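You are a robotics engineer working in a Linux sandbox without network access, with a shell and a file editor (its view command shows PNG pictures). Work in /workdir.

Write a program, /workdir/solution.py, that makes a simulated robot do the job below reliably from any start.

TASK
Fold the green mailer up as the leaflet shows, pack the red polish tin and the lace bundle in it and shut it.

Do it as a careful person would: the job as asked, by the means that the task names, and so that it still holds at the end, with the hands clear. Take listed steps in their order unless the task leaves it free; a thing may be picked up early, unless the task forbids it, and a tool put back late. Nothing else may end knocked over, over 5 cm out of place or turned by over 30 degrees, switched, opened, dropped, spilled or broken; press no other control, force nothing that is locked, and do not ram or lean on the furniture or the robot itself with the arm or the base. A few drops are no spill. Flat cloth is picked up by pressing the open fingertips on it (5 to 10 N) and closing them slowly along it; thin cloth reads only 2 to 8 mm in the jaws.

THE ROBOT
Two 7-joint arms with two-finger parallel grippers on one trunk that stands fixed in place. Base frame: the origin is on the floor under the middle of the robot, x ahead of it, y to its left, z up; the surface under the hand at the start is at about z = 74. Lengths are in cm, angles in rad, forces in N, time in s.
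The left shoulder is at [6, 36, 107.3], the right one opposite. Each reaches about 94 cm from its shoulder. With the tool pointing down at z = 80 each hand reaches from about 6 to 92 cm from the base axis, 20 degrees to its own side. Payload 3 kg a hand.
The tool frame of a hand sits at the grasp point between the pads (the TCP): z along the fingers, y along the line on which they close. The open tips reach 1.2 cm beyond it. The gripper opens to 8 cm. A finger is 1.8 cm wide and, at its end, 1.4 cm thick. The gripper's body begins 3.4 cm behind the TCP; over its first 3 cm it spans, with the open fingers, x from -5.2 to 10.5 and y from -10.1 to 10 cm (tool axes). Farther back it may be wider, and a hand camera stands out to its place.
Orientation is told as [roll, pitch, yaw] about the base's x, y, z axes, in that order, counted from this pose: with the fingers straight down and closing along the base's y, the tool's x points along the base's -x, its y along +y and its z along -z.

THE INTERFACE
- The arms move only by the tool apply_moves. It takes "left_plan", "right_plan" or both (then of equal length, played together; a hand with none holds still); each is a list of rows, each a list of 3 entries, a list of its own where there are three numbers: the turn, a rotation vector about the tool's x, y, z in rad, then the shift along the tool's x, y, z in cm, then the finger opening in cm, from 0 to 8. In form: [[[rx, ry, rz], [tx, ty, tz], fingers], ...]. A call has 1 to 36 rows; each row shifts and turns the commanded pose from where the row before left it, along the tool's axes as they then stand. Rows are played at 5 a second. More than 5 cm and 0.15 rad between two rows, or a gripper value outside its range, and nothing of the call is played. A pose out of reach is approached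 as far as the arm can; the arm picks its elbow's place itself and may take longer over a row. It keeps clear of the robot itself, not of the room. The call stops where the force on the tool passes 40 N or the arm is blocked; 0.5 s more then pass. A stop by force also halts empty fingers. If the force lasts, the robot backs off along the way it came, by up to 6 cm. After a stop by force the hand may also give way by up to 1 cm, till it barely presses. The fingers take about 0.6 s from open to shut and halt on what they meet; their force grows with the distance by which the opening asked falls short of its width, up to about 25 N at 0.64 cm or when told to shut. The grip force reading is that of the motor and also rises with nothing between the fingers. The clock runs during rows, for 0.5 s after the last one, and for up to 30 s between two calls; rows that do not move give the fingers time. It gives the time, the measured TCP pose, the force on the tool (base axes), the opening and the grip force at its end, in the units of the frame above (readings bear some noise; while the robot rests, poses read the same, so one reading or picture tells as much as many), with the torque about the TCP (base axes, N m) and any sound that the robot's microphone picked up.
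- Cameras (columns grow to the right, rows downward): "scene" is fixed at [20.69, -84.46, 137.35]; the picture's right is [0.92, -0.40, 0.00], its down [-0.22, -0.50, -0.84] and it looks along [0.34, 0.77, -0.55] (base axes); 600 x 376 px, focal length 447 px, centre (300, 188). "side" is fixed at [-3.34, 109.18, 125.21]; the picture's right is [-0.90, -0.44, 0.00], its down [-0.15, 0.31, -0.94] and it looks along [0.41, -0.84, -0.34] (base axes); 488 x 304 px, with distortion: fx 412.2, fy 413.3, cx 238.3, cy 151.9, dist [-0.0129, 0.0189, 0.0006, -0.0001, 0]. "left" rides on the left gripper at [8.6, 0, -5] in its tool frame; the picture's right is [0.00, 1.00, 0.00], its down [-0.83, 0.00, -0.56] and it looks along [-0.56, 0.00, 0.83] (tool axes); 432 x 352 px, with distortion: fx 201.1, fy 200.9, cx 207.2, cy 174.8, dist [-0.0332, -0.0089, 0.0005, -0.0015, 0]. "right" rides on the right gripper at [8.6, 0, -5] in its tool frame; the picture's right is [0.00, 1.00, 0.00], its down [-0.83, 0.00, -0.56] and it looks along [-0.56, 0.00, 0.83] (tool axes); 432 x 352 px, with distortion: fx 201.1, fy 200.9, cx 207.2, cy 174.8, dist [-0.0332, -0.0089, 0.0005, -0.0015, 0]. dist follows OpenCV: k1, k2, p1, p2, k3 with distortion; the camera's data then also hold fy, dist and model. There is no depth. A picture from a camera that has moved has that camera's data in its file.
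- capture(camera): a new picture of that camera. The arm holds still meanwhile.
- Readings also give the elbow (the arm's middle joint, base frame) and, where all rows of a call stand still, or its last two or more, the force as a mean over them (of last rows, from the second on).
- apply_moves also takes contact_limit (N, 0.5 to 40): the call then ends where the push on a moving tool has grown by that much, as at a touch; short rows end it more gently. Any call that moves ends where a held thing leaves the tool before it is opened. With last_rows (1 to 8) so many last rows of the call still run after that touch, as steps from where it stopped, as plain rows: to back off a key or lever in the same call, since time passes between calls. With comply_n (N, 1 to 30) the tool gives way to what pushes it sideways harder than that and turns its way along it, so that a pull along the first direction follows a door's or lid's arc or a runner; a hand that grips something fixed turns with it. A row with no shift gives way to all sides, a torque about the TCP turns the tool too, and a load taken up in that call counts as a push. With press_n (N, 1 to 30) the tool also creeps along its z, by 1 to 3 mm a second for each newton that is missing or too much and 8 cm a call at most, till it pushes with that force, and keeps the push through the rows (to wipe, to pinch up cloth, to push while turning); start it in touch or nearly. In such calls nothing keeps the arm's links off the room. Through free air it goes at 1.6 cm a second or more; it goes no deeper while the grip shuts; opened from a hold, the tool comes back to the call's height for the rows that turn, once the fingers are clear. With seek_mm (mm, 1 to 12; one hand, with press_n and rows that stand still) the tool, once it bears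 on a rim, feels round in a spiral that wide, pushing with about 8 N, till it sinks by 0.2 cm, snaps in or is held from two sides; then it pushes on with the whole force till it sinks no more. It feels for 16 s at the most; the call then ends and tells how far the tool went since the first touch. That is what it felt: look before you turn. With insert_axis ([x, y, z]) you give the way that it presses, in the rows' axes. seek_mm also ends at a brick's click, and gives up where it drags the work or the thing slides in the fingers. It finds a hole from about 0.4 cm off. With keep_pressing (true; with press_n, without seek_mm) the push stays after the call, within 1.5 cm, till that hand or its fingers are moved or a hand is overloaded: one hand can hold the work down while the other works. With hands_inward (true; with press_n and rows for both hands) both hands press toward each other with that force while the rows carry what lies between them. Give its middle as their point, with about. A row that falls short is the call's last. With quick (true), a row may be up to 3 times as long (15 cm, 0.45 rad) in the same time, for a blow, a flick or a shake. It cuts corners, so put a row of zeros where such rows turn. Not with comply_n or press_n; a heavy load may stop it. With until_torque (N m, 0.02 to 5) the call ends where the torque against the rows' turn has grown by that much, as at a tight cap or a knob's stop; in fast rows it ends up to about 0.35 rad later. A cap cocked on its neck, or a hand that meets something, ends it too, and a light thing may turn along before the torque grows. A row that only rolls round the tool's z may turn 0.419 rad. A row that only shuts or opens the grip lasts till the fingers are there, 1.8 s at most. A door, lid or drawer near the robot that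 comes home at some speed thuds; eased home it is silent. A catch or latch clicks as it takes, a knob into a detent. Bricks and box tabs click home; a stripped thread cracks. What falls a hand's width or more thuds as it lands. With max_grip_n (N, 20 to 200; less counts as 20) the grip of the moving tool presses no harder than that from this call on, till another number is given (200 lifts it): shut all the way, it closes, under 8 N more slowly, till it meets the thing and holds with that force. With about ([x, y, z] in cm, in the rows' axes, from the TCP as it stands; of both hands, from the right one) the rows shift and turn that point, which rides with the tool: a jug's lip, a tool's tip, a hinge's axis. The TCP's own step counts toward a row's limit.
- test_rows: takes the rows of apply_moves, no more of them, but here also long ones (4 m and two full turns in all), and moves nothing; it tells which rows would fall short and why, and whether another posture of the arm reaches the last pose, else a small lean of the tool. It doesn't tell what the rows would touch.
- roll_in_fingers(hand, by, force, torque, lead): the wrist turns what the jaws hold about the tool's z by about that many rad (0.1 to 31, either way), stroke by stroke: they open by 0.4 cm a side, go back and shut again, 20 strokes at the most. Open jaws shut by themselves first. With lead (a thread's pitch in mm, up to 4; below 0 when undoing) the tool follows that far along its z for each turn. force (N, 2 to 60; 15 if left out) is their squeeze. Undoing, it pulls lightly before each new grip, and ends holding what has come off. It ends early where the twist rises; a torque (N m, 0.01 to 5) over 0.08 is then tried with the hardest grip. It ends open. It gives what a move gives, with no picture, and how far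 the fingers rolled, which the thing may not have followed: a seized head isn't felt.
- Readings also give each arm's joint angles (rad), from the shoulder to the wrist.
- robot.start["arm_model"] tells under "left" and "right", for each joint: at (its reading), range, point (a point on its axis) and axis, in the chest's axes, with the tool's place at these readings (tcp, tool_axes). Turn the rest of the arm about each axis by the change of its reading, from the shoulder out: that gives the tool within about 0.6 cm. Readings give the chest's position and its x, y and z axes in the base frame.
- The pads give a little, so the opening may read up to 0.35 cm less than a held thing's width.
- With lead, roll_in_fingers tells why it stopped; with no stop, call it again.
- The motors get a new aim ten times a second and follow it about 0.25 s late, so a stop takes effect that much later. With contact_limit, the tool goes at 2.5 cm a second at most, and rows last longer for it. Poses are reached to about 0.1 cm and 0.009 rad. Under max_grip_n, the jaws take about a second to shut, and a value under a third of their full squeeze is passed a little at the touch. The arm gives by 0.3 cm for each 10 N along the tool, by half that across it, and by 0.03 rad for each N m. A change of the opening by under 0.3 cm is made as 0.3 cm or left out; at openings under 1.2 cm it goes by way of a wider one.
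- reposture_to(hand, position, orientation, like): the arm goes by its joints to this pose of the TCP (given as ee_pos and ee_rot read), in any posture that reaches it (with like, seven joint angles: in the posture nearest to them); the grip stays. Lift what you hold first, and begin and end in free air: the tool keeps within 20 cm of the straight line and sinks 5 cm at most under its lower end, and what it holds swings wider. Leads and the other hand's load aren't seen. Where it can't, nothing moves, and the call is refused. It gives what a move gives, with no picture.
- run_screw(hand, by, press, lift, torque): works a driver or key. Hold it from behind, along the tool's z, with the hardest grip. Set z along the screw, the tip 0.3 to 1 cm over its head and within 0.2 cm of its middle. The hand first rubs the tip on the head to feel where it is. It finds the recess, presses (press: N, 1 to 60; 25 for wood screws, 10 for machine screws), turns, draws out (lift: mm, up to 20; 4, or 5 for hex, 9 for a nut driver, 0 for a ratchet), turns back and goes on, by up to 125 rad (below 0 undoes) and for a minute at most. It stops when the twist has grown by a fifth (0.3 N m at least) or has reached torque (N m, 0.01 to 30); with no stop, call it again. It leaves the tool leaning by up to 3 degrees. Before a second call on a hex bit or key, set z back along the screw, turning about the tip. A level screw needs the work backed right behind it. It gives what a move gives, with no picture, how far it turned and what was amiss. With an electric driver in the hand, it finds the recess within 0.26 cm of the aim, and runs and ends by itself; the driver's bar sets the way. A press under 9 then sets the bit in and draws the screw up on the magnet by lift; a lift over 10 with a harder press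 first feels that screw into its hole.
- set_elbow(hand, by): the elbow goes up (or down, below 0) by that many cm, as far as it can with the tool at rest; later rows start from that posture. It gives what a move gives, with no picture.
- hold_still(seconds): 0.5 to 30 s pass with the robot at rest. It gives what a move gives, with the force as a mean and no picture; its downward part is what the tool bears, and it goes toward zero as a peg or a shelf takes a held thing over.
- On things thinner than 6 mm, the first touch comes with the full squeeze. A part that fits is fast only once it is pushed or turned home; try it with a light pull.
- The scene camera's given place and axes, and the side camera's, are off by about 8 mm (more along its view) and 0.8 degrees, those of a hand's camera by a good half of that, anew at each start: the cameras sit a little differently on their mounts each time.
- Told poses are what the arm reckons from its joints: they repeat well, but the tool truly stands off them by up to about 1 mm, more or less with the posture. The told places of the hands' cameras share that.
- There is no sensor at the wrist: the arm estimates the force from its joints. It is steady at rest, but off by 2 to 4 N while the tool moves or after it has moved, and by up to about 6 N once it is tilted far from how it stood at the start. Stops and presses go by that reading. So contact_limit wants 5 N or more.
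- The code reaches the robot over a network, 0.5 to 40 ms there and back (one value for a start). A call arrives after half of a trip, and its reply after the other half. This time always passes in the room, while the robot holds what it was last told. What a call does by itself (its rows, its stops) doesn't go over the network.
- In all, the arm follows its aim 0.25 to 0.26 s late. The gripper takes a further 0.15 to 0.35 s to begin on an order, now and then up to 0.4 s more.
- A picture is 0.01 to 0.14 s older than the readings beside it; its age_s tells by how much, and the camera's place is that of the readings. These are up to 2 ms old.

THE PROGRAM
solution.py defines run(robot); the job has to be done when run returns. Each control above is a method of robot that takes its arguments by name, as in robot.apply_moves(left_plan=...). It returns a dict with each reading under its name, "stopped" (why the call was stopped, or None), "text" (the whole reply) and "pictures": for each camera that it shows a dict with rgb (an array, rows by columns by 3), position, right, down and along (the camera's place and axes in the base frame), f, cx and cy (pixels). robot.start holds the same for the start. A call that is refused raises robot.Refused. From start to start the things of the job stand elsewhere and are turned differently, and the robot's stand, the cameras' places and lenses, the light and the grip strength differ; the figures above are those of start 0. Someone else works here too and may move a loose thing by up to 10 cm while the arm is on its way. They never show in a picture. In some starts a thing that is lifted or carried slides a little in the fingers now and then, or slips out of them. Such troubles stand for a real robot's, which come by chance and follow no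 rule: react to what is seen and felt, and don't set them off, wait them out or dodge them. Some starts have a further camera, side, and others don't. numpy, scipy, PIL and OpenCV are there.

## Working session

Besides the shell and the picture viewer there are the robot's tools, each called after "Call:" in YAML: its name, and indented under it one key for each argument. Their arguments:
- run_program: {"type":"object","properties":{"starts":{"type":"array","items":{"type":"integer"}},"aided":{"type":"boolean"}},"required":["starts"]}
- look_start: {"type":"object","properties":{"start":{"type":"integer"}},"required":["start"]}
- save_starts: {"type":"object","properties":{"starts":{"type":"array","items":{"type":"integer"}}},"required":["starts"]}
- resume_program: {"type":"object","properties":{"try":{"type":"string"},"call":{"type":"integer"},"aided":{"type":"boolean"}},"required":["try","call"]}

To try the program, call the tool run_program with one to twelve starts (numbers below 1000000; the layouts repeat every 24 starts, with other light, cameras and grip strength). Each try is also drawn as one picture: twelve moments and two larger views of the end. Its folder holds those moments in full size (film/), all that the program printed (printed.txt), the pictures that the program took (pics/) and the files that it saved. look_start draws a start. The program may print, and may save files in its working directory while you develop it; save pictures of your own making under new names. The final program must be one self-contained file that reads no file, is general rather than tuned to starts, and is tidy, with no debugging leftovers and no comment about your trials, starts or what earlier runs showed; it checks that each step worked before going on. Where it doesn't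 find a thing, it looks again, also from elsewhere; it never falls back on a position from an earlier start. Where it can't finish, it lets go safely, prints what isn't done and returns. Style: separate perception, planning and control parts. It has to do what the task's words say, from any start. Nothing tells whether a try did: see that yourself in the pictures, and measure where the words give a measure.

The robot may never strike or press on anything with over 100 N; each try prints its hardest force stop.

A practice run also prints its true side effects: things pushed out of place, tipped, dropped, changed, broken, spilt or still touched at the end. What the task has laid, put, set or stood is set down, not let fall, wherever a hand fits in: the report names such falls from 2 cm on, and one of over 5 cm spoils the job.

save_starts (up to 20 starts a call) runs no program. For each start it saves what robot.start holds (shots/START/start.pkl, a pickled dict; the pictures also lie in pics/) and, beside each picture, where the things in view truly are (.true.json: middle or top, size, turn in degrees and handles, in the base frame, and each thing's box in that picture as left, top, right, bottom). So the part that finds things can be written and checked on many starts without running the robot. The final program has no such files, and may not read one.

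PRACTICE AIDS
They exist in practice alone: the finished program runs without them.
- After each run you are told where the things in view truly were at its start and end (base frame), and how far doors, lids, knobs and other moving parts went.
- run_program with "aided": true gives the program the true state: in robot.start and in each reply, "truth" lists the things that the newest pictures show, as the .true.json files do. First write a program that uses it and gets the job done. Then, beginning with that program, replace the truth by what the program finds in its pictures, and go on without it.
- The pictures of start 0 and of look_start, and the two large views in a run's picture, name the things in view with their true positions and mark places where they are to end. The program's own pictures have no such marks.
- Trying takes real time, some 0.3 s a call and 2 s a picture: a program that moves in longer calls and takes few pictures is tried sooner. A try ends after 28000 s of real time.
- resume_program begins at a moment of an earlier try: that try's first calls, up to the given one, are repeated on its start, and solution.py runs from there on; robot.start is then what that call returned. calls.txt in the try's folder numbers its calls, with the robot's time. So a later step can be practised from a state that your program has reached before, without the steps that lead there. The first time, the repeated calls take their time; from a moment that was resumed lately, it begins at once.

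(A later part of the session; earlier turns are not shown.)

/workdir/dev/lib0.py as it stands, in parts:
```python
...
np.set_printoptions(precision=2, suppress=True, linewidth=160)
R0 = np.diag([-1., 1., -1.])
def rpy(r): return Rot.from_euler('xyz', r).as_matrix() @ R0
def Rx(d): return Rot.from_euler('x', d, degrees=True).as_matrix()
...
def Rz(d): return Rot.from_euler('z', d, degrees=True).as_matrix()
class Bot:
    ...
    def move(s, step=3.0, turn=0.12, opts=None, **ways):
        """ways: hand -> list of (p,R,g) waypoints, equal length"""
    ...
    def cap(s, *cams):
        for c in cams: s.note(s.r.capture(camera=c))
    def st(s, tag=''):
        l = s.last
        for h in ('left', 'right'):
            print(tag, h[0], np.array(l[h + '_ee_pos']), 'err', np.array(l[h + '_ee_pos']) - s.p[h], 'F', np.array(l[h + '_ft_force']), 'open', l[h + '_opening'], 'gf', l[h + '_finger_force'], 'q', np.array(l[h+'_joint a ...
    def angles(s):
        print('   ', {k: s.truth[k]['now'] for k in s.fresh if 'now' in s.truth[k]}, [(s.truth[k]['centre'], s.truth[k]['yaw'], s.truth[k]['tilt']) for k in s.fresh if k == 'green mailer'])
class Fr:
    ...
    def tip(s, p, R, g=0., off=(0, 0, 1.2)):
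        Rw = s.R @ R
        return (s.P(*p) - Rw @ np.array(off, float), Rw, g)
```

Call:
run_program:
  starts: [10]
  aided: true

```text
start 10: the program ran to its end; ended at 28 s after 31 calls; force stops 0; side effects: wm box is still touched; picture: runs/004_start10/film.png
truly, at the start (base frame, cm): green mailer middle [41.2, -2.3, 74.1], turned -83.0 degrees; red polish tin middle [48.1, 31.0, 75.0], turned -94.0 degrees; green mailer inside top [41.6, -2.3, 74.3], turned -83.0 degrees; lace bundle middle [47.3, -33.5, 74.8], turned 84.0 degrees; green mailer left back ear middle [48.2, 10.7, 74.1], turned to 0.0 degrees (shut 90.0, open 0.0); green mailer left lid wing middle [57.1, 10.8, 74.1], turned to 0.0 degrees (shut 90.0, open 0.0); green mailer left inner wall middle [38.7, 17.4, 74.1], turned to 0.0 degrees (shut 90.0, open 0.0); green mailer left wall top middle [39.1, 14.0, 74.1], turned to 0.0 degrees (shut 90.0, open 0.0); green mailer right back ear middle [51.3, -13.1, 74.1], turned to 0.0 degrees (shut 90.0, open 0.0); green mailer right inner wall middle [43.7, -22.1, 74.1], turned to 0.0 degrees (shut 90.0, open 0.0); green mailer right wall top middle [43.2, -18.7, 74.1], turned to 0.0 degrees (shut 90.0, open 0.0); green mailer left outer wall middle [39.5, 10.6, 74.1], turned to -0.0 degrees (shut 90.0, open 0.0); green mailer right lid wing middle [59.9, -11.1, 74.1], turned to 0.0 degrees (shut 90.0, open 0.0); green mailer right outer wall middle [42.8, -15.2, 74.1], turned to -0.0 degrees (shut 90.0, open 0.0); leaflet middle [69.8, -42.1, 87.3], turned -92.0 degrees; green mailer back wall middle [49.9, -1.2, 74.1], turned to -0.0 degrees (shut 90.0, open 0.0)
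truly, at the end (base frame, cm): green mailer middle [41.4, -2.3, 74.1], turned -82.0 degrees; green mailer inside top [41.8, -2.2, 74.3], turned -82.0 degrees; lace bundle middle [47.3, -33.5, 74.8], turned 84.0 degrees; green mailer left outer wall middle [39.7, 10.6, 74.2], turned to 0.0 degrees (shut 90.0, open 0.0); green mailer left back ear middle [48.4, 10.7, 74.2], turned to 0.0 degrees (shut 90.0, open 0.0); green mailer left wall top middle [39.2, 14.0, 74.2], turned to -0.0 degrees (shut 90.0, open 0.0); green mailer front wall middle [32.7, -3.5, 74.2], turned to 0.0 degrees (shut 90.0, open 0.0); green mailer right front ear middle [34.4, -15.3, 74.2], turned to 0.0 degrees (shut 90.0, open 0.0); green mailer left front ear middle [31.2, 8.5, 74.2], turned to 0.0 degrees (shut 90.0, open 0.0); green mailer back wall middle [50.1, -1.1, 74.1], turned to -0.0 degrees (shut 90.0, open 0.0); green mailer left inner wall middle [38.8, 17.4, 74.2], turned to -0.0 degrees (shut 90.0, open 0.0); green mailer left lid wing middle [57.3, 10.9, 74.2], turned to 0.0 degrees (shut 90.0, open 0.0); green mailer right outer wall middle [43.1, -15.2, 74.2], turned to 0.0 degrees (shut 90.0, open 0.0); green mailer lid middle [58.7, 0.0, 74.2], turned to 0.0 degrees (shut 90.0, open 0.0); green mailer right wall top middle [43.6, -18.6, 74.2], turned to -0.0 degrees (shut 90.0, open 0.0); green mailer right back ear middle [51.6, -13.0, 74.2], turned to 0.0 degrees (shut 90.0, open 0.0)
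truly, parts that move: green mailer left back ear turns from 90 (shut) to 0 (open) degrees: 0 at the start, 0 to 0 on the way, 0 at the end; green mailer left lid wing turns from 90 (shut) to 0 (open) degrees: 0 at the start, 0 to 0 on the way, 0 at the end; green mailer left inner wall turns from 90 (shut) to 0 (open) degrees: 0 at the start, 0 to 0 on the way, -0 at the end; green mailer left wall top turns from 90 (shut) to 0 (open) degrees: 0 at the start, 0 to 0 on the way, -0 at the end; green mailer right back ear turns from 90 (shut) to 0 (open) degrees: 0 at the start, 0 to 0 on the way, 0 at the end; green mailer right inner wall turns from 90 (shut) to 0 (open) degrees: 0 at the start, 0 to 0 on the way, -0 at the end; green mailer right wall top turns from 90 (shut) to 0 (open) degrees: 0 at the start, 0 to 0 on the way, -0 at the end; green mailer left outer wall turns from 90 (shut) to 0 (open) degrees: -0 at the start, -0 to -0 on the way, 0 at the end
 'left inner wall': -0.0, 'right outer wall': 0.0, 'right wall top': -0.0, 'left lid wing': 0.0, 'lid': 0.0} [([41.4, -2.3, 74.2], -82.0, 0)]
5 [ 0.  -2.3 -0.5] [ 1.8 -0.9 -0.1]
    {'left outer wall': 0.0, 'front wall': 0.0, 'right front ear': 0.0, 'left back ear': 0.0, 'left wall top': -0.0, 'left front ear': 0.0, 'back wall': -0.0, 'left inner wall': -0.0, 'right outer wall': 0.0, 'right wall top': -0.0, 'left lid wing': 0.0, 'lid': 0.0} [([41.4, -2.3, 74.1], -82.0, 0)]
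10 [ 1.  -1.7  0. ] [ 1.6 -0.5  0.6]
    {'left outer wall': 0.0, 'front wall': 0.0, 'right front ear': 0.0, 'left back ear': 0.0, 'left wall top': -0.0, 'left front ear': 0.0, 'back wall': -0.0, 'left inner wall': -0.0, 'right outer wall': 0.0, 'right wall top': -0.0, 'left lid wing': 0.0, 'lid': 0.0} [([41.4, -2.3, 74.1], -82.0, 0)]
20 [ 0.7 -0.7  0.1] [ 1.9 -0.8 -0.1]
    {'left outer wall': 0.0, 'front wall': 0.0, 'right front ear': 0.0, 'left back ear': 0.0, 'left wall top': -0.0, 'left front ear': 0.0, 'back wall': -0.0, 'left inner wall': -0.0, 'right outer wall': 0.0, 'right wall top': -0.0, 'left lid wing': 0.0, 'lid': 0.0} [([41.4, -2.3, 74.2], -82.0, 0)]
30 [-0.8 -1.2  1.3] [ 1.3 -0.4  1.3]
    {'left outer wall': 0.0, 'front wall': 0.0, 'right front ear': 0.0, 'left back ear': 0.0, 'left wall top': -0.0, 'left front ear': 0.0, 'back wall': -0.0, 'left inner wall': -0.0, 'right outer wall': 0.0, 'right wall top': -0.0, 'left lid wing': 0.0, 'lid': 0.0} [([41.4, -2.3, 74.1], -82.0, 0)]
45 [ 1.1 -1.4 -1.1] [ 1.7 -0.8  0. ]
    {'left outer wall': 0.0, 'front wall': 0.0, 'right front ear': 0.0, 'left back ear': 0.0, 'left wall top': -0.0, 'left front ear': 0.0, 'back wall': -0.0, 'left inner wall': -0.0, 'right outer wall': 0.0, 'right wall top': -0.0, 'left lid wing': 0.0, 'lid': 0.0} [([41.4, -2.3, 74.1], -82.0, 0)]
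60 [-0.3 -0.9 -0.9] [ 1.3 -0.6  0.9]
    {'left outer wall': 0.0, 'front wall': 0.0, 'right front ear': 0.0, 'left back ear': 0.0, 'left wall top': -0.0, 'left front ear': 0.0, 'back wall': -0.0, 'left inner wall': -0.0, 'right outer wall': 0.0, 'right wall top': -0.0, 'left lid wing': 0.0, 'right inner wall': -0.0} [([41.4, -2.3, 74.1], -82.0, 0)]
    {'left outer wall': 0.0, 'left back ear': 0.0, 'left wall top': -0.0, 'front wall': 0.0, 'right front ear': 0.0, 'left front ear': 0.0, 'back wall': -0.0, 'left inner wall': -0.0, 'left lid wing': 0.0, 'right outer wall': 0.0, 'lid': 0.0, 'right wall top': -0.0, 'right back ear': 0.0} [([41.4, -2.3, 74.1], -82.0, 0)]
```

```bash
cd /workdir; d=$(ls -d runs/* | tail -1); cat $d/printed.txt; ls $d/pics | grep png
```

```text
 l [41.28  5.3  87.09] err [0.   0.03 0.  ] F [-0.2 -0.5 -1. ] open 0.0 gf 29.4 q [ 0.58  0.12  0.19  2.57  1.19  0.27 -1.82]
 r [ 27.5  -10.08  87.22] err [-0.04 -0.06  0.02] F [ 1.1 -0.8  2.2] open 0.0 gf 31.6 q [ 0.67 -0.2   0.24  2.92  0.11  0.41 -0.89]
 l [41.24  5.29 76.54] err [-0.04  0.02 -0.05] F [-0.7 -1.1 -0.9] open 0.0 gf 29.9 q [ 0.53  0.47  0.25  2.38  1.72  0.18 -2.41]
 r [ 27.52 -10.03  76.26] err [-0.02 -0.01  0.06] F [-0.2 -0.2 -0.2] open 0.0 gf 31.5 q [ 0.78  0.29  0.01  2.85 -0.35  0.01 -0.55]
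STOPPED stopped in row 13 (right hand): the force on the tool changed by as much as was asked; the commanded pose now lies on the row's line, as far along as the tool got
touch l [41.25  5.33 76.56] err [-0.03  0.06 -0.03] F [ 0.5 -1.2 -0.6] open 0.0 gf 29.6 q [ 0.53  0.46  0.24  2.38  1.72  0.18 -2.41]
touch r [ 27.56 -10.04  75.25] err [0. 0. 0.] F [-0.1 -0.9 -0.8] open 0.0 gf 31.8 q [ 0.82  0.33 -0.03  2.84 -0.36 -0.02 -0.54]
time_s: 8.1
left_ee_pos: [41.25, 5.33, 76.56]
left_ee_rot: [-0.002, -0.438, -1.447]
left_ft_force: [0.5, -1.2, -0.6]
left_wrist_torque: [0.01, 0.26, 0.24]
left_opening: 0.0
left_finger_force: 29.6
left_joint angles: [0.531, 0.464, 0.244, 2.381, 1.721, 0.176, -2.409]
left_elbow: [23.41, 23.5, 132.01]
zt 0.04999999999999716
up l [41.25  5.33 76.56] err [-0.03  0.06 -0.03] F [ 0.4 -1.1 -0.7] open 0.0 gf 29.4 q [ 0.53  0.46  0.24  2.38  1.72  0.18 -2.41]
up r [ 27.57 -10.03  75.24] err [ 0.03 -0.01 -0.06] F [ 0.2 -0.8 -1. ] open 0.0 gf 31.0 q [ 0.82  0.33 -0.03  2.84 -0.36 -0.02 -0.54]
STOPPED stopped in row 13 (left hand): the force on the tool changed by as much as was asked; the commanded pose now lies on the row's line, as far along as the tool got
hold l [41.27  5.33 75.79] err [0. 0. 0.] F [1.1 0.1 2.1] open 0.0 gf 29.2 q [ 0.54  0.49  0.24  2.36  1.76  0.18 -2.45]
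hold r [ 27.57 -10.03  75.24] err [ 0.03 -0.01 -0.06] F [ 0.1 -0.8 -0.6] open 0.0 gf 31.3 q [ 0.82  0.33 -0.03  2.84 -0.36 -0.02 -0.54]
hold l [41.27  5.33 75.79] err [0. 0. 0.] F [ 1.6 -0.2  1.1] open 0.0 gf 29.6 q [ 0.54  0.49  0.24  2.36  1.76  0.18 -2.45]
hold r [ 27.57 -10.03  75.24] err [ 0.03 -0.01 -0.06] F [ 0.  -0.9 -0.5] open 0.0 gf 31.2 q [ 0.82  0.33 -0.03  2.83 -0.36 -0.02 -0.54]
-13.6 [-0.9 -2.   0.2] [ 1.4 -0.3  1.3]
-13.5 [-0.1 -1.8 -0.3] [ 1.5 -0.7  1.4]
-13.4 [-0.3 -2.3 -0.6] [ 1.8 -0.5  1. ]
-13.3 [-0.3 -2.2 -0.6] [ 1.8 -0.6  1.2]
-13.200000000000001 [-0.4 -1.8 -0.5] [ 2.1 -1.   0.2]
-13.100000000000001 [-1.  -3.1  0. ] [ 2.3 -0.1  1.2]
-13.000000000000002 [-0.8 -2.2 -0.1] [ 1.7 -0.7  0.4]
    {'left outer wall': 0.0, 'front wall': 0.0, 'right front ear': 0.0, 'left back ear': 0.0, 'left wall top': -0.0, 'left front ear': 0.0, 'back wall': -0.0, 'left inner wall': -0.0, 'right outer wall': 0.0, 'right wall top': -0.0, 'left lid wing': 0.0, 'lid': 0.0} [([41.4, -2.3, 74.2], -82.0, 0)]
5 [ 0.  -2.3 -0.5] [ 1.8 -0.9 -0.1]
    {'left outer wall': 0.0, 'front wall': 0.0, 'right front ear': 0.0, 'left back ear': 0.0, 'left wall top': -0.0, 'left front ear': 0.0, 'back wall': -0.0, 'left inner wall': -0.0, 'right outer wall': 0.0, 'right wall top': -0.0, 'left lid wing': 0.0, 'lid': 0.0} [([41.4, -2.3, 74.1], -82.0, 0)]
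10 [ 1.  -1.7  0. ] [ 1.6 -0.5  0.6]
    {'left outer wall': 0.0, 'front wall': 0.0, 'right front ear': 0.0, 'left back ear': 0.0, 'left wall top': -0.0, 'left front ear': 0.0, 'back wall': -0.0, 'left inner wall': -0.0, 'right outer wall': 0.0, 'right wall top': -0.0, 'left lid wing': 0.0, 'lid': 0.0} [([41.4, -2.3, 74.1], -82.0, 0)]
20 [ 0.7 -0.7  0.1] [ 1.9 -0.8 -0.1]
    {'left outer wall': 0.0, 'front wall': 0.0, 'right front ear': 0.0, 'left back ear': 0.0, 'left wall top': -0.0, 'left front ear': 0.0, 'back wall': -0.0, 'left inner wall': -0.0, 'right outer wall': 0.0, 'right wall top': -0.0, 'left lid wing': 0.0, 'lid': 0.0} [([41.4, -2.3, 74.2], -82.0, 0)]
30 [-0.8 -1.2  1.3] [ 1.3 -0.4  1.3]
    {'left outer wall': 0.0, 'front wall': 0.0, 'right front ear': 0.0, 'left back ear': 0.0, 'left wall top': -0.0, 'left front ear': 0.0, 'back wall': -0.0, 'left inner wall': -0.0, 'right outer wall': 0.0, 'right wall top': -0.0, 'left lid wing': 0.0, 'lid': 0.0} [([41.4, -2.3, 74.1], -82.0, 0)]
45 [ 1.1 -1.4 -1.1] [ 1.7 -0.8  0. ]
    {'left outer wall': 0.0, 'front wall': 0.0, 'right front ear': 0.0, 'left back ear': 0.0, 'left wall top': -0.0, 'left front ear': 0.0, 'back wall': -0.0, 'left inner wall': -0.0, 'right outer wall': 0.0, 'right wall top': -0.0, 'left lid wing': 0.0, 'lid': 0.0} [([41.4, -2.3, 74.1], -82.0, 0)]
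60 [-0.3 -0.9 -0.9] [ 1.3 -0.6  0.9]
    {'left outer wall': 0.0, 'front wall': 0.0, 'right front ear': 0.0, 'left back ear': 0.0, 'left wall top': -0.0, 'left front ear': 0.0, 'back wall': -0.0, 'left inner wall': -0.0, 'right outer wall': 0.0, 'right wall top': -0.0, 'left lid wing': 0.0, 'right inner wall': -0.0} [([41.4, -2.3, 74.1], -82.0, 0)]
    {'left outer wall': 0.0, 'left back ear': 0.0, 'left wall top': -0.0, 'front wall': 0.0, 'right front ear': 0.0, 'left front ear': 0.0, 'back wall': -0.0, 'left inner wall': -0.0, 'left lid wing': 0.0, 'right outer wall': 0.0, 'lid': 0.0, 'right wall top': -0.0, 'right back ear': 0.0} [([41.4, -2.3, 74.1], -82.0, 0)]
000_left.png
000_right.png
000_scene.png
000_side.png
017_scene.png
019_scene.png
021_scene.png
023_scene.png
025_scene.png
027_scene.png
029_scene.png
030_side.png
031_left.png
032_right.png
034_scene.png
```

```bash
cd /workdir; python3 - <<'E'
s=open('dev/lib0.py').read()
s=s.replace("R0 = np.diag","import builtins\n_log=open('log.txt','w')\ndef print(*a): builtins.print(*a,file=_log,flush=True)\nR0 = np.diag",1)
s=s.replace("""print('   ', {k: s.truth[k]['now'] for k in s.fresh if 'now' in s.truth[k]}, [(s.truth[k]['centre'], s.truth[k]['yaw'], s.truth[k]['tilt']) for k in s.fresh if k == 'green mailer'])""",
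"""print('   ', ' '.join('%s=%.0f' % (''.join(w[0] for w in k.split()) if ' ' in k else k, s.truth[k]['now']) for k in sorted(s.fresh) if abs(s.truth[k].get('now', 0)) > 0.5), [(s.truth[k]['centre'], s.truth[k]['yaw'], s.truth[k]['tilt']) for k in s.fresh if k == 'green mailer'])""")
s+='''
def F(b,h): return np.array(b.last[h+'_ft_force'])
'''
open('dev/lib0.py','w').write(s)
E
cat > dev/last.sh <<'E'
#!/bin/bash
d=$(ls -d /workdir/runs/* | tail -1); echo $d; cat $d/printed.txt | tail -20; f=$(find $d -name log.txt); [ -n "$f" ] && cat $f; ls $d/pics | grep png | tr '\n' ' '
E
chmod +x dev/last.sh
cat dev/lib0.py > solution.py; cat >> solution.py <<'E'
def run(robot):
    b = Bot(robot); M = Fr(b)
    RL = Rx(-25) @ Rz(-90) @ R0
    RR = Rx(0) @ Rz(90) @ R0
    b.move(left=M.tip((1,7,12),RL), right=M.tip((-14.5,-6,12),RR))
    b.move(left=M.tip((1,7,1.5),RL), right=M.tip((-14.5,-6,1.0),RR))
    b.move(left=M.tip((1,7,0.2),RL), right=M.tip((-14.5,-6,0.08),RR),step=0.3); b.st('hold')
    for x in np.arange(-13.6,-12.85,0.1):
        b.move(right=M.tip((x,-6,0.08),RR)); print(round(x,2), F(b,'right'), F(b,'left'))
    b.cap('scene'); b.angles()
    for a in (5,10,20,30,45,60):
        ar=np.radians(a)
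        b.move(right=M.tip((-5.65-6.25*np.cos(ar)-1.4+0.4,-6,0.1+6.25*np.sin(ar)*0.7),RR),step=0.3); print(a, F(b,'right'), F(b,'left'))
        b.cap('scene'); b.angles()
    b.cap('side','left','right')
    b.move(right=M.tip((-15,-6,3),RR),step=1); b.cap('scene'); b.angles()
E
```

```text
(no output)
```

Call:
run_program:
  starts: [10]
  aided: true

```text
start 10: the program ran to its end; ended at 22 s after 29 calls; force stops 0; side effects: wm box is still touched; picture: runs/005_start10/film.png
truly, at the start (base frame, cm): green mailer middle [41.2, -2.3, 74.1], turned -83.0 degrees; red polish tin middle [48.1, 31.0, 75.0], turned -94.0 degrees; green mailer inside top [41.6, -2.3, 74.3], turned -83.0 degrees; lace bundle middle [47.3, -33.5, 74.8], turned 84.0 degrees; green mailer left back ear middle [48.2, 10.7, 74.1], turned to 0.0 degrees (shut 90.0, open 0.0); green mailer left lid wing middle [57.1, 10.8, 74.1], turned to 0.0 degrees (shut 90.0, open 0.0); green mailer left inner wall middle [38.7, 17.4, 74.1], turned to 0.0 degrees (shut 90.0, open 0.0); green mailer left wall top middle [39.1, 14.0, 74.1], turned to 0.0 degrees (shut 90.0, open 0.0); green mailer right back ear middle [51.3, -13.1, 74.1], turned to 0.0 degrees (shut 90.0, open 0.0); green mailer right inner wall middle [43.7, -22.1, 74.1], turned to 0.0 degrees (shut 90.0, open 0.0); green mailer right wall top middle [43.2, -18.7, 74.1], turned to 0.0 degrees (shut 90.0, open 0.0); green mailer left outer wall middle [39.5, 10.6, 74.1], turned to -0.0 degrees (shut 90.0, open 0.0); green mailer right lid wing middle [59.9, -11.1, 74.1], turned to 0.0 degrees (shut 90.0, open 0.0); green mailer right outer wall middle [42.8, -15.2, 74.1], turned to -0.0 degrees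 (shut 90.0, open 0.0); leaflet middle [69.8, -42.1, 87.3], turned -92.0 degrees; green mailer back wall middle [49.9, -1.2, 74.1], turned to -0.0 degrees (shut 90.0, open 0.0)
truly, at the end (base frame, cm): green mailer middle [41.5, -2.3, 74.1], turned -81.0 degrees; green mailer inside top [41.9, -2.3, 74.3], turned -81.0 degrees; lace bundle middle [47.3, -33.5, 74.8], turned 84.0 degrees; green mailer left outer wall middle [39.5, 10.5, 74.2], turned to 0.6 degrees (shut 90.0, open 0.0); green mailer left back ear middle [48.2, 10.8, 74.2], turned to 0.6 degrees (shut 90.0, open 0.0); green mailer left wall top middle [39.0, 14.0, 74.2], turned to 0.0 degrees (shut 90.0, open 0.0); green mailer front wall middle [32.8, -3.7, 74.2], turned to 0.0 degrees (shut 90.0, open 0.0); green mailer right front ear middle [34.7, -15.5, 74.2], turned to 0.0 degrees (shut 90.0, open 0.0); green mailer left front ear middle [31.1, 8.2, 74.2], turned to 0.0 degrees (shut 90.0, open 0.0); green mailer back wall middle [50.2, -1.0, 74.2], turned to 0.0 degrees (shut 90.0, open 0.0); green mailer left inner wall middle [38.5, 17.4, 74.2], turned to 0.0 degrees (shut 90.0, open 0.0); green mailer left lid wing middle [57.1, 11.2, 74.2], turned to 0.5 degrees (shut 90.0, open 0.0); green mailer right outer wall middle [43.4, -15.2, 74.2], turned to 0.1 degrees (shut 90.0, open 0.0); green mailer lid middle [58.7, 0.3, 74.2], turned to 0.0 degrees (shut 90.0, open 0.0); green mailer right wall top middle [43.9, -18.6, 74.2], turned to -0.0 degrees (shut 90.0, open 0.0); green mailer right back ear middle [51.8, -12.9, 74.2], turned to -0.0 degrees (shut 90.0, open 0.0)
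truly, parts that move: green mailer left back ear turns from 90 (shut) to 0 (open) degrees: 0 at the start, 0 to 0.6 on the way, 0.6 at the end; green mailer left lid wing turns from 90 (shut) to 0 (open) degrees: 0 at the start, 0 to 0.5 on the way, 0.5 at the end; green mailer left inner wall turns from 90 (shut) to 0 (open) degrees: 0 at the start, 0 to 0 on the way, 0 at the end; green mailer left wall top turns from 90 (shut) to 0 (open) degrees: 0 at the start, 0 to 0 on the way, 0 at the end; green mailer right back ear turns from 90 (shut) to 0 (open) degrees: 0 at the start, 0 to 0 on the way, -0 at the end; green mailer right inner wall turns from 90 (shut) to 0 (open) degrees: 0 at the start, 0 to 0 on the way, -0 at the end; green mailer right wall top turns from 90 (shut) to 0 (open) degrees: 0 at the start, 0 to 0 on the way, -0 at the end; green mailer left outer wall turns from 90 (shut) to 0 (open) degrees: -0 at the start, -0 to 0.6 on the way, 0.6 at the end
```

```bash
/workdir/dev/last.sh
```

```text
/workdir/runs/005_start10
hold l [41.32  5.3  75.76] err [0.04 0.03 0.47] F [-3.7  0.  12.8] open 0.0 gf 29.3 q [ 0.54  0.49  0.24  2.36  1.77  0.17 -2.46]
hold r [ 27.53 -10.05  75.32] err [-0.01 -0.03  0.04] F [ 1.9 -0.2  0.8] open 0.0 gf 30.3 q [ 0.81  0.33 -0.03  2.84 -0.35 -0.02 -0.55]
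-13.6 [ 1.2 -1.5  0.9] [-3.5 -0.1 13.6]
-13.5 [ 1.2 -1.4  0.9] [-3.7 -0.1 13.4]
-13.4 [ 1.1 -1.5  0.6] [-3.8 -0.3 13.2]
-13.3 [ 0.5 -1.5 -0.9] [-3.7 -0.7 13.1]
-13.2 [-1.3 -1.9 -0.5] [-3.6 -0.1 13.2]
-13.1 [-1.8 -2.8 -0.2] [-3.4 -0.1 13.2]
-13.0 [-1.7 -2.6  0. ] [-2.9 -0.4 13.2]
-12.9 [-2.9 -5.   1.1] [-0.1  0.5 11.6]
     [([41.3, -2.3, 74.1], -82.0, 0)]
5 [-2.3 -4.6 -1.8] [ 0.   0.2 11.6]
    fw=2 [([41.3, -2.3, 74.1], -82.0, 0)]
10 [-2.4 -5.1 -2.2] [-0.1  0.2 11.8]
    fw=5 [([41.4, -2.3, 74.1], -82.0, 0)]
20 [ 0.2 -0.4 -1.6] [ 0.8 -1.6 12.7]
    lbe=1 low=1 [([41.5, -2.3, 74.1], -81.0, 0)]
30 [-0.8  0.6 -0.5] [ 0.8 -1.5 11.9]
    lbe=1 low=1 [([41.5, -2.3, 74.1], -81.0, 0)]
45 [-0.1 -0.8  0.4] [ 0.7 -1.7 12.4]
    lbe=1 low=1 [([41.5, -2.3, 74.1], -81.0, 0)]
60 [-0.5 -0.1 -0.4] [ 0.8 -1.3 12.4]
    lbe=1 low=1 [([41.5, -2.3, 74.1], -81.0, 0)]
    lbe=1 low=1 [([41.5, -2.3, 74.1], -81.0, 0)]
000_left.png 000_right.png 000_scene.png 000_side.png 014_scene.png 016_scene.png 018_scene.png 020_scene.png 022_scene.png 024_scene.png 026_scene.png 027_side.png 028_left.png 029_right.png 031_scene.png 
```

```bash
cd /workdir; cat dev/lib0.py > solution.py; cat >> solution.py <<'E'
def run(robot):
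    b = Bot(robot); M = Fr(b)
    RL = Rx(-25) @ Rz(-90) @ R0
    RR = Rx(0) @ Rz(90) @ R0
    c=(-0.9,0,1.2)
    b.move(left=M.tip((0,-4,12),RL), right=M.tip((0,-24,12),RR,off=c))
    b.move(left=M.tip((0,-4,1.5),RL), right=M.tip((0,-24,1.0),RR,off=c))
    b.move(left=M.tip((0,-4,0.1),RL), right=M.tip((0,-24,0.08),RR,off=c),step=0.3); b.st('hold')
    for y in np.arange(-23.4,-22.65,0.1):
        b.move(right=M.tip((0,y,0.08),RR,off=c)); print(round(y,2), F(b,'right'), F(b,'left'))
    b.cap('scene'); b.angles()
    L=13.2
    for a in (3,6,10,15,20,30):
        ar=np.radians(a)
        b.move(right=M.tip((0,-9.83-(L-0.35)*np.cos(ar),0.08+L*np.sin(ar)),RR,off=c),step=0.3); print(a, F(b,'right'), F(b,'left'))
        b.cap('right'); b.angles()
    b.cap('side','left','scene')
    b.move(right=M.tip((0,-25,7),RR,off=c),step=1); b.cap('right'); b.angles()
E
```

```text
(no output)
```

Call:
run_program:
  starts: [10]
  aided: true

```text
start 10: the program ran to its end; ended at 23 s after 29 calls; force stops 0; side effects: wm box is still touched; picture: runs/006_start10/film.png
truly, at the start (base frame, cm): green mailer middle [41.2, -2.3, 74.1], turned -83.0 degrees; red polish tin middle [48.1, 31.0, 75.0], turned -94.0 degrees; green mailer inside top [41.6, -2.3, 74.3], turned -83.0 degrees; lace bundle middle [47.3, -33.5, 74.8], turned 84.0 degrees; green mailer left back ear middle [48.2, 10.7, 74.1], turned to 0.0 degrees (shut 90.0, open 0.0); green mailer left lid wing middle [57.1, 10.8, 74.1], turned to 0.0 degrees (shut 90.0, open 0.0); green mailer left inner wall middle [38.7, 17.4, 74.1], turned to 0.0 degrees (shut 90.0, open 0.0); green mailer left wall top middle [39.1, 14.0, 74.1], turned to 0.0 degrees (shut 90.0, open 0.0);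 green mailer right back ear middle [51.3, -13.1, 74.1], turned to 0.0 degrees (shut 90.0, open 0.0); green mailer right inner wall middle [43.7, -22.1, 74.1], turned to 0.0 degrees (shut 90.0, open 0.0); green mailer right wall top middle [43.2, -18.7, 74.1], turned to 0.0 degrees (shut 90.0, open 0.0); green mailer left outer wall middle [39.5, 10.6, 74.1], turned to -0.0 degrees (shut 90.0, open 0.0); green mailer right lid wing middle [59.9, -11.1, 74.1], turned to 0.0 degrees (shut 90.0, open 0.0); green mailer right outer wall middle [42.8, -15.2, 74.1], turned to -0.0 degrees (shut 90.0, open 0.0); leaflet middle [69.8, -42.1, 87.3], turned -92.0 degrees; green mailer back wall middle [49.9, -1.2, 74.1], turned to -0.0 degrees (shut 90.0, open 0.0)
truly, at the end (base frame, cm): green mailer middle [41.2, -2.3, 74.1], turned -83.0 degrees; green mailer inside top [41.6, -2.3, 74.3], turned -83.0 degrees; lace bundle middle [47.3, -33.5, 74.8], turned 84.0 degrees; green mailer front wall middle [32.5, -3.4, 74.2], turned to 0.0 degrees (shut 90.0, open 0.0); green mailer back wall middle [49.9, -1.2, 74.1], turned to 0.0 degrees (shut 90.0, open 0.0); green mailer right outer wall middle [42.8, -15.2, 74.2], turned to 0.2 degrees (shut 90.0, open 0.0); green mailer right inner wall middle [43.7, -22.1, 74.3], turned to 1.3 degrees (shut 90.0, open 0.0); green mailer right front ear middle [34.1, -15.3, 74.2], turned to 0.0 degrees (shut 90.0, open 0.0); green mailer right back ear middle [51.3, -13.1, 74.2], turned to 0.0 degrees (shut 90.0, open 0.0); green mailer right wall top middle [43.2, -18.7, 74.2], turned to 1.2 degrees (shut 90.0, open 0.0); green mailer left outer wall middle [39.5, 10.6, 74.2], turned to 0.0 degrees (shut 90.0, open 0.0); green mailer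 left front ear middle [31.1, 8.5, 74.2], turned to 0.0 degrees (shut 90.0, open 0.0); green mailer lid middle [58.5, -0.1, 74.1], turned to -0.0 degrees (shut 90.0, open 0.0); green mailer right lid wing middle [59.9, -11.1, 74.1], turned to 0.0 degrees (shut 90.0, open 0.0); green mailer left lid wing middle [57.1, 10.8, 74.1], turned to -0.0 degrees (shut 90.0, open 0.0); green mailer left inner wall middle [38.7, 17.4, 74.2], turned to -0.0 degrees (shut 90.0, open 0.0)
truly, parts that move: green mailer left back ear turns from 90 (shut) to 0 (open) degrees: 0 at the start, 0 to 0 on the way, 0 at the end; green mailer left lid wing turns from 90 (shut) to 0 (open) degrees: 0 at the start, 0 to 0 on the way, -0 at the end; green mailer left inner wall turns from 90 (shut) to 0 (open) degrees: 0 at the start, 0 to 0 on the way, -0 at the end; green mailer left wall top turns from 90 (shut) to 0 (open) degrees: 0 at the start, 0 to 0 on the way, 0 at the end; green mailer right back ear turns from 90 (shut) to 0 (open) degrees: 0 at the start, 0 to 0 on the way, 0 at the end; green mailer right inner wall turns from 90 (shut) to 0 (open) degrees: 0 at the start, 0 to 1.3 on the way, 1.3 at the end; green mailer right wall top turns from 90 (shut) to 0 (open) degrees: 0 at the start, 0 to 1.4 on the way, 1.2 at the end; green mailer left outer wall turns from 90 (shut) to 0 (open) degrees: -0 at the start, -0 to -0 on the way, 0 at the end
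```

```bash
/workdir/dev/last.sh
```

```text
/workdir/runs/006_start10
hold l [41.6  -5.72 75.76] err [-0.03  0.05  0.57] F [-4.6  1.3 15.9] open 0.0 gf 29.5 q [ 0.3   0.7   0.61  2.3   0.7  -0.14 -1.45]
hold r [ 44.18 -27.02  75.29] err [-0.05 -0.01  0.01] F [ 1.7 -1.   0.5] open 0.0 gf 31.7 q [ 0.24  0.38 -0.    2.69  0.03  0.08 -1.49]
-23.4 [ 1.6 -2.1  0.5] [-4.2  0.9 15.2]
-23.3 [ 1.9 -2.4  0.2] [-4.2  0.7 15.1]
-23.2 [ 1.8 -2.9  0.7] [-4.3  1.1 15.3]
-23.1 [ 1.7 -3.   0.1] [-4.1  0.8 15.2]
-23.0 [ 1.8 -2.4  0.3] [-4.4  0.6 15. ]
-22.9 [ 1.4 -3.   0.9] [-4.3  1.4 15.7]
-22.8 [ 2.6 -6.3  0.8] [-4.2  1.1 15.4]
-22.7 [ 2.7 -6.1  0.7] [-4.4  1.2 15.5]
     [([41.2, -2.3, 74.1], -83.0, 0)]
3 [ 1.3 -7.9  0.4] [-4.4  0.9 15.3]
    riw=1 row=2 rwt=1 [([41.2, -2.3, 74.1], -83.0, 0)]
6 [ 1.2 -1.1 -0.7] [-4.2  1.  15.3]
    riw=1 rwt=1 [([41.2, -2.3, 74.1], -83.0, 0)]
10 [ 0.5 -0.2 -0.7] [-4.3  1.2 15.3]
    riw=1 rwt=1 [([41.2, -2.3, 74.1], -83.0, 0)]
15 [ 0.   0.6 -0.9] [-3.9  0.9 14.9]
    riw=1 rwt=1 [([41.2, -2.3, 74.1], -83.0, 0)]
20 [-1.  -1.7  0. ] [-4.3  0.8 15.5]
    riw=1 rwt=1 [([41.2, -2.3, 74.1], -83.0, 0)]
30 [ 0.7 -0.2 -1. ] [-4.1  0.8 15.1]
    riw=1 rwt=1 [([41.2, -2.3, 74.1], -83.0, 0)]
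    riw=1 rwt=1 [([41.2, -2.3, 74.1], -83.0, 0)]
000_left.png 000_right.png 000_scene.png 000_side.png 014_scene.png 016_right.png 018_right.png 020_right.png 023_right.png 025_right.png 027_right.png 028_side.png 029_left.png 030_scene.png 032_right.png 
```

```bash
cd /workdir; cat dev/lib0.py > solution.py; cat >> solution.py <<'E'
def run(robot):
    b = Bot(robot); M = Fr(b)
    RL = Rx(-25) @ Rz(-90) @ R0
    RR = Rx(0) @ Rz(90) @ R0
    c=(-0.9,0,1.2)
    b.move(left=M.tip((0,-4,12),RL), right=M.tip((0,-24,12),RR,off=c))
    b.move(left=M.tip((0,-4,1.5),RL), right=M.tip((0,-24,1.0),RR,off=c))
    b.move(left=M.tip((0,-4,0.1),RL), right=M.tip((0,-24,0.02),RR,off=c),step=0.3); b.st('hold')
    for y,z in [(-23,.02),(-22.65,.02),(-22.55,.2),(-22.45,.5),(-22.35,.8),(-22.2,1.2),(-22,1.7),(-21.7,2.2),(-21,3),(-20,3.5),(-19,4),(-17,4.5)]:
        b.move(right=M.tip((0,y,z),RR,off=c),step=0.2); print(y,z, F(b,'right'), F(b,'left'))
        b.cap('scene'); b.angles()
    b.cap('side','left','right')
    b.move(right=M.tip((0,-25,4),RR,off=c),step=1); b.cap('right'); b.angles()
    robot.hold_still(seconds=10); b.cap('right'); b.angles()
E
```

```text
(no output)
```

Call:
run_program:
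  starts: [10]
  aided: true

```text
start 10: the program ran to its end; ended at 37 s after 34 calls; force stops 0; side effects: wm box is still touched; picture: runs/007_start10/film.png
truly, at the start (base frame, cm): green mailer middle [41.2, -2.3, 74.1], turned -83.0 degrees; red polish tin middle [48.1, 31.0, 75.0], turned -94.0 degrees; green mailer inside top [41.6, -2.3, 74.3], turned -83.0 degrees; lace bundle middle [47.3, -33.5, 74.8], turned 84.0 degrees; green mailer left back ear middle [48.2, 10.7, 74.1], turned to 0.0 degrees (shut 90.0, open 0.0); green mailer left lid wing middle [57.1, 10.8, 74.1], turned to 0.0 degrees (shut 90.0, open 0.0); green mailer left inner wall middle [38.7, 17.4, 74.1], turned to 0.0 degrees (shut 90.0, open 0.0); green mailer left wall top middle [39.1, 14.0, 74.1], turned to 0.0 degrees (shut 90.0, open 0.0); green mailer right back ear middle [51.3, -13.1, 74.1], turned to 0.0 degrees (shut 90.0, open 0.0); green mailer right inner wall middle [43.7, -22.1, 74.1], turned to 0.0 degrees (shut 90.0, open 0.0); green mailer right wall top middle [43.2, -18.7, 74.1], turned to 0.0 degrees (shut 90.0, open 0.0); green mailer left outer wall middle [39.5, 10.6, 74.1], turned to -0.0 degrees (shut 90.0, open 0.0); green mailer right lid wing middle [59.9, -11.1, 74.1], turned to 0.0 degrees (shut 90.0, open 0.0); green mailer right outer wall middle [42.8, -15.2, 74.1], turned to -0.0 degrees (shut 90.0, open 0.0); leaflet middle [69.8, -42.1, 87.3], turned -92.0 degrees; green mailer back wall middle [49.9, -1.2, 74.1], turned to -0.0 degrees (shut 90.0, open 0.0)
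truly, at the end (base frame, cm): green mailer middle [41.2, -2.2, 74.1], turned -83.0 degrees; green mailer inside top [41.6, -2.1, 74.3], turned -83.0 degrees; lace bundle middle [47.3, -33.5, 74.8], turned 84.0 degrees; green mailer right inner wall middle [43.7, -21.9, 74.3], turned to 1.2 degrees (shut 90.0, open 0.0); green mailer front wall middle [32.5, -3.3, 74.2], turned to 0.0 degrees (shut 90.0, open 0.0); green mailer right outer wall middle [42.8, -15.1, 74.2], turned to 0.0 degrees (shut 90.0, open 0.0); green mailer back wall middle [49.9, -1.1, 74.1], turned to 0.0 degrees (shut 90.0, open 0.0); green mailer right wall top middle [43.2, -18.5, 74.2], turned to 1.1 degrees (shut 90.0, open 0.0); green mailer right front ear middle [34.1, -15.1, 74.2], turned to 0.0 degrees (shut 90.0, open 0.0); green mailer right back ear middle [51.3, -13.0, 74.2], turned to 0.0 degrees (shut 90.0, open 0.0); green mailer left outer wall middle [39.6, 10.7, 74.2], turned to 0.0 degrees (shut 90.0, open 0.0); green mailer left front ear middle [31.1, 8.7, 74.2], turned to 0.0 degrees (shut 90.0, open 0.0); green mailer lid middle [58.5, 0.0, 74.1], turned to -0.0 degrees (shut 90.0, open 0.0); green mailer right lid wing middle [59.9, -10.9, 74.2], turned to 0.0 degrees (shut 90.0, open 0.0); green mailer left lid wing middle [57.2, 10.9, 74.2], turned to 0.0 degrees (shut 90.0, open 0.0); green mailer tuck flap middle [66.7, 1.0, 74.1], turned to 0.0 degrees (shut 90.0, open 0.0)
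truly, parts that move: green mailer left back ear turns from 90 (shut) to 0 (open) degrees: 0 at the start, 0 to 0 on the way, 0 at the end; green mailer left lid wing turns from 90 (shut) to 0 (open) degrees: 0 at the start, 0 to 0 on the way, 0 at the end; green mailer left inner wall turns from 90 (shut) to 0 (open) degrees: 0 at the start, 0 to 0 on the way, 0 at the end; green mailer left wall top turns from 90 (shut) to 0 (open) degrees: 0 at the start, 0 to 0 on the way, -0 at the end; green mailer right back ear turns from 90 (shut) to 0 (open) degrees: 0 at the start, 0 to 0 on the way, 0 at the end; green mailer right inner wall turns from 90 (shut) to 0 (open) degrees: 0 at the start, 0 to 1.2 on the way, 1.2 at the end; green mailer right wall top turns from 90 (shut) to 0 (open) degrees: 0 at the start, 0 to 1.4 on the way, 1.1 at the end; green mailer left outer wall turns from 90 (shut) to 0 (open) degrees: -0 at the start, -0 to -0 on the way, 0 at the end
```

```bash
/workdir/dev/last.sh
```

```text
/workdir/runs/007_start10
hold l [41.6  -5.74 75.76] err [-0.03  0.03  0.57] F [-4.4  0.5 13.9] open 0.0 gf 29.4 q [ 0.31  0.7   0.6   2.3   0.7  -0.14 -1.43]
hold r [ 44.18 -26.97  75.27] err [-0.05  0.04  0.05] F [ 1.9 -0.6  0.3] open 0.0 gf 31.7 q [ 0.24  0.38 -0.    2.69  0.03  0.08 -1.49]
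-23 0.02 [ 1.9 -1.4 -1.1] [-4.3  0.5 13.3]
     [([41.2, -2.3, 74.1], -83.0, 0)]
-22.65 0.02 [ 3.7 -8.2 -1.4] [-4.4  0.7 13.7]
     [([41.2, -2.3, 74.1], -83.0, 0)]
-22.55 0.2 [ 3.2 -9.3 -1.1] [-3.8  1.  14.2]
     [([41.2, -2.3, 74.1], -83.0, 0)]
-22.45 0.5 [  3.6 -11.2  -0.8] [-2.8  1.5 14.5]
    row=2 [([41.2, -2.2, 74.1], -83.0, 0)]
-22.35 0.8 [  4.1 -10.4   0.1] [-2.8  3.2 15. ]
    riw=1 row=2 rwt=1 [([41.2, -2.1, 74.1], -83.0, 0)]
-22.2 1.2 [ 1.7 -0.8  0.8] [-2.4  2.4 14.3]
    riw=1 rwt=1 [([41.2, -2.1, 74.1], -83.0, 0)]
-22 1.7 [ 1.5 -1.5  0.7] [-2.8  2.4 14.2]
    riw=1 rwt=1 [([41.2, -2.1, 74.1], -83.0, 0)]
-21.7 2.2 [ 1.1 -1.2 -0.4] [-2.9  2.5 14.6]
    riw=1 rwt=1 [([41.2, -2.1, 74.1], -83.0, 0)]
-21 3 [0.1 0.6 0.2] [-2.6  2.3 14.8]
    riw=1 rwt=1 [([41.2, -2.1, 74.1], -83.0, 0)]
-20 3.5 [-0.1 -1.6  0.5] [-2.8  2.3 14.7]
    riw=1 rwt=1 [([41.2, -2.1, 74.1], -83.0, 0)]
-19 4 [ 0.6 -0.5 -0.7] [-2.6  2.  14.4]
    riw=1 rwt=1 [([41.2, -2.2, 74.1], -83.0, 0)]
-17 4.5 [-0.2 -1.7  0.9] [-2.3  2.2 14.3]
    riw=1 rwt=1 [([41.2, -2.2, 74.1], -83.0, 0)]
    riw=1 rwt=1 [([41.2, -2.2, 74.1], -83.0, 0)]
    riw=1 rwt=1 [([41.2, -2.2, 74.1], -83.0, 0)]
000_left.png 000_right.png 000_scene.png 000_side.png 006_scene.png 008_scene.png 010_scene.png 012_scene.png 014_scene.png 016_scene.png 018_scene.png 020_scene.png 022_scene.png 024_scene.png 026_scene.png 028_scene.png 029_side.png 030_left.png 031_right.png 033_right.png 036_right.png 
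```

```bash
cd /workdir; cat dev/lib0.py > solution.py; cat >> solution.py <<'E'
def run(robot):
    b = Bot(robot); M = Fr(b)
    RL = Rx(-25) @ Rz(-90) @ R0
    b.move(left=M.tip((0,-1,12),RL), right=M.tip((0,-24,12),R0,8))
    b.move(left=M.tip((0,-1,1.5),RL))
    b.move(left=M.tip((0,-1,0.0),RL),step=0.3); b.st('hold')
    for name,RR,g,c in (('side',Rz(90)@R0,0,(-0.9,0,1.2)),('pad',Rx(3)@R0,8,(0,-4,1.2))):
        M = Fr(b)
        b.move(right=M.tip((0,-25,8),RR,g,off=c))
        b.move(right=M.tip((0,-24,1.0),RR,g,off=c))
        b.move(right=M.tip((0,-23.5,0.03),RR,g,off=c),step=0.3); b.st(name)
        b.move(right=M.tip((0,-22.65,0.03),RR,g,off=c),step=0.3); b.st(name)
        b.move(right=[M.tip((0,y,z),RR,g,off=c) for y,z in [(-22.45,.7),(-22.1,1.6),(-21.6,2.6),(-21,3.2)]]); b.st(name)
        b.cap('scene'); b.angles()
        b.move(right=M.tip((0,-25,3.5),RR,g,off=c)); b.cap('scene'); b.angles()
E
```

```text
(no output)
```

Call:
run_program:
  starts: [10]
  aided: true

```text
start 10: the program ran to its end; ended at 25 s after 19 calls; force stops 0; side effects: wm box is still touched; picture: runs/008_start10/film.png
truly, at the start (base frame, cm): green mailer middle [41.2, -2.3, 74.1], turned -83.0 degrees; red polish tin middle [48.1, 31.0, 75.0], turned -94.0 degrees; green mailer inside top [41.6, -2.3, 74.3], turned -83.0 degrees; lace bundle middle [47.3, -33.5, 74.8], turned 84.0 degrees; green mailer left back ear middle [48.2, 10.7, 74.1], turned to 0.0 degrees (shut 90.0, open 0.0); green mailer left lid wing middle [57.1, 10.8, 74.1], turned to 0.0 degrees (shut 90.0, open 0.0); green mailer left inner wall middle [38.7, 17.4, 74.1], turned to 0.0 degrees (shut 90.0, open 0.0); green mailer left wall top middle [39.1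, 14.0, 74.1], turned to 0.0 degrees (shut 90.0, open 0.0); green mailer right back ear middle [51.3, -13.1, 74.1], turned to 0.0 degrees (shut 90.0, open 0.0); green mailer right inner wall middle [43.7, -22.1, 74.1], turned to 0.0 degrees (shut 90.0, open 0.0); green mailer right wall top middle [43.2, -18.7, 74.1], turned to 0.0 degrees (shut 90.0, open 0.0); green mailer left outer wall middle [39.5, 10.6, 74.1], turned to -0.0 degrees (shut 90.0, open 0.0); green mailer right lid wing middle [59.9, -11.1, 74.1], turned to 0.0 degrees (shut 90.0, open 0.0); green mailer right outer wall middle [42.8, -15.2, 74.1], turned to -0.0 degrees (shut 90.0, open 0.0); leaflet middle [69.8, -42.1, 87.3], turned -92.0 degrees; green mailer back wall middle [49.9, -1.2, 74.1], turned to -0.0 degrees (shut 90.0, open 0.0)
truly, at the end (base frame, cm): green mailer middle [41.2, -1.9, 74.1], turned -83.0 degrees; red polish tin middle [48.1, 31.0, 75.0], turned -94.0 degrees; green mailer inside top [41.6, -1.8, 74.3], turned -83.0 degrees; lace bundle middle [47.3, -33.5, 74.8], turned 84.0 degrees; green mailer right inner wall middle [43.6, -21.6, 74.5], turned to 5.9 degrees (shut 90.0, open 0.0); green mailer right wall top middle [43.2, -18.2, 74.2], turned to 0.4 degrees (shut 90.0, open 0.0); green mailer front wall middle [32.4, -3.0, 74.2], turned to 0.0 degrees (shut 90.0, open 0.0); green mailer back wall middle [49.9, -0.8, 74.2], turned to 0.0 degrees (shut 90.0, open 0.0); green mailer right outer wall middle [42.8, -14.8, 74.2], turned to 0.0 degrees (shut 90.0, open 0.0); green mailer right front ear middle [34.1, -14.9, 74.2], turned to 0.0 degrees (shut 90.0, open 0.0); green mailer right back ear middle [51.2, -12.7, 74.2], turned to 0.0 degrees (shut 90.0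, open 0.0); green mailer left outer wall middle [39.5, 11.0, 74.2], turned to 0.0 degrees (shut 90.0, open 0.0); green mailer left front ear middle [31.1, 8.9, 74.2], turned to 0.0 degrees (shut 90.0, open 0.0); green mailer left back ear middle [48.3, 11.1, 74.2], turned to 0.0 degrees (shut 90.0, open 0.0); green mailer left wall top middle [39.1, 14.5, 74.2], turned to 0.0 degrees (shut 90.0, open 0.0); green mailer lid middle [58.5, 0.3, 74.2], turned to -0.0 degrees (shut 90.0, open 0.0)
truly, parts that move: green mailer left back ear turns from 90 (shut) to 0 (open) degrees: 0 at the start, 0 to 0 on the way, 0 at the end; green mailer left lid wing turns from 90 (shut) to 0 (open) degrees: 0 at the start, 0 to 0 on the way, 0 at the end; green mailer left inner wall turns from 90 (shut) to 0 (open) degrees: 0 at the start, 0 to 0 on the way, 0 at the end; green mailer left wall top turns from 90 (shut) to 0 (open) degrees: 0 at the start, 0 to 0 on the way, 0 at the end; green mailer right back ear turns from 90 (shut) to 0 (open) degrees: 0 at the start, 0 to 0 on the way, 0 at the end; green mailer right inner wall turns from 90 (shut) to 0 (open) degrees: 0 at the start, 0 to 21.6 on the way, 5.9 at the end; green mailer right wall top turns from 90 (shut) to 0 (open) degrees: 0 at the start, 0 to 13.7 on the way, 0.4 at the end; green mailer left outer wall turns from 90 (shut) to 0 (open) degrees: -0 at the start, -0 to -0 on the way, 0 at the end
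```

```bash
/workdir/dev/last.sh | cut -c1-110
```

```text
/workdir/runs/008_start10
hold l [41.23 -2.76 75.75] err [-0.03  0.03  0.66] F [-1.6 -0.9 18.4] open 0.0 gf 29.3 q [ 0.19  0.71  0.72  2
hold r [ 44.1  -26.13  87.25] err [-0.02 -0.01  0.05] F [-0.4 -0.1  1. ] open 8.0 gf 0.0 q [ 0.17 -0.04  0.09 
side l [41.23 -2.76 75.75] err [-0.03  0.03  0.66] F [-0.9 -1.2 18.2] open 0.0 gf 29.1 q [ 0.19  0.71  0.72  2
side r [ 44.11 -26.47  75.26] err [-0.06  0.05  0.03] F [-0.6 -1.4  3.3] open 0.0 gf 31.0 q [ 0.19  0.38  0.02
side l [41.23 -2.76 75.75] err [-0.03  0.03  0.66] F [-1.1 -0.4 18.3] open 0.0 gf 28.9 q [ 0.19  0.71  0.72  2
side r [ 44.07 -25.93  75.24] err [-0.   -0.26  0.01] F [ 0.1 -8.6  5.4] open 0.0 gf 31.6 q [ 0.21  0.38  0.02
side l [41.22 -2.67 75.74] err [-0.04  0.12  0.65] F [-1.9  0.3 18.1] open 0.0 gf 29.0 q [ 0.19  0.71  0.72  2
side r [ 43.82 -24.09  78.35] err [-0.05 -0.05 -0.05] F [ 0.8 -1.6 -0.9] open 0.0 gf 31.5 q [ 0.22  0.27  0.06
    riw=1 rwt=1 [([41.2, -2.2, 74.1], -83.0, 0)]
    riw=1 rwt=1 [([41.2, -2.2, 74.1], -83.0, 0)]
pad l [41.22 -2.67 75.74] err [-0.04  0.12  0.65] F [-2.3  0.7 18.7] open 0.0 gf 29.2 q [ 0.19  0.71  0.72  2.
pad r [ 43.56 -21.64  75.49] err [-0.02 -0.02  0.05] F [ 0.  -0.3  2.1] open 7.97 gf 0.0 q [ 0.38  0.38  0.03 
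pad l [41.22 -2.67 75.74] err [-0.04  0.12  0.65] F [-2.2  1.  18.8] open 0.0 gf 29.2 q [ 0.19  0.71  0.72  2.
pad r [ 43.41 -20.99  75.48] err [-0.07 -0.21  0.04] F [-1.  -7.7  4.2] open 8.0 gf 2.4 q [ 0.41  0.39  0.02  
pad l [41.22 -2.58 75.76] err [-0.04  0.21  0.67] F [-3.3  3.3 17.8] open 0.0 gf 29.5 q [ 0.19  0.71  0.72  2.
pad r [ 43.28 -19.6   78.8 ] err [-0.   -0.46  0.19] F [  2.4 -14.7   5. ] open 8.0 gf 2.2 q [0.4  0.27 0.03 2
    riw=22 rwt=14 [([41.2, -1.9, 74.1], -83.0, 0)]
    riw=6 [([41.2, -1.9, 74.1], -83.0, 0)]
000_left.png 000_right.png 000_scene.png 000_side.png 011_scene.png 013_scene.png 020_scene.png 022_scene.png 
```

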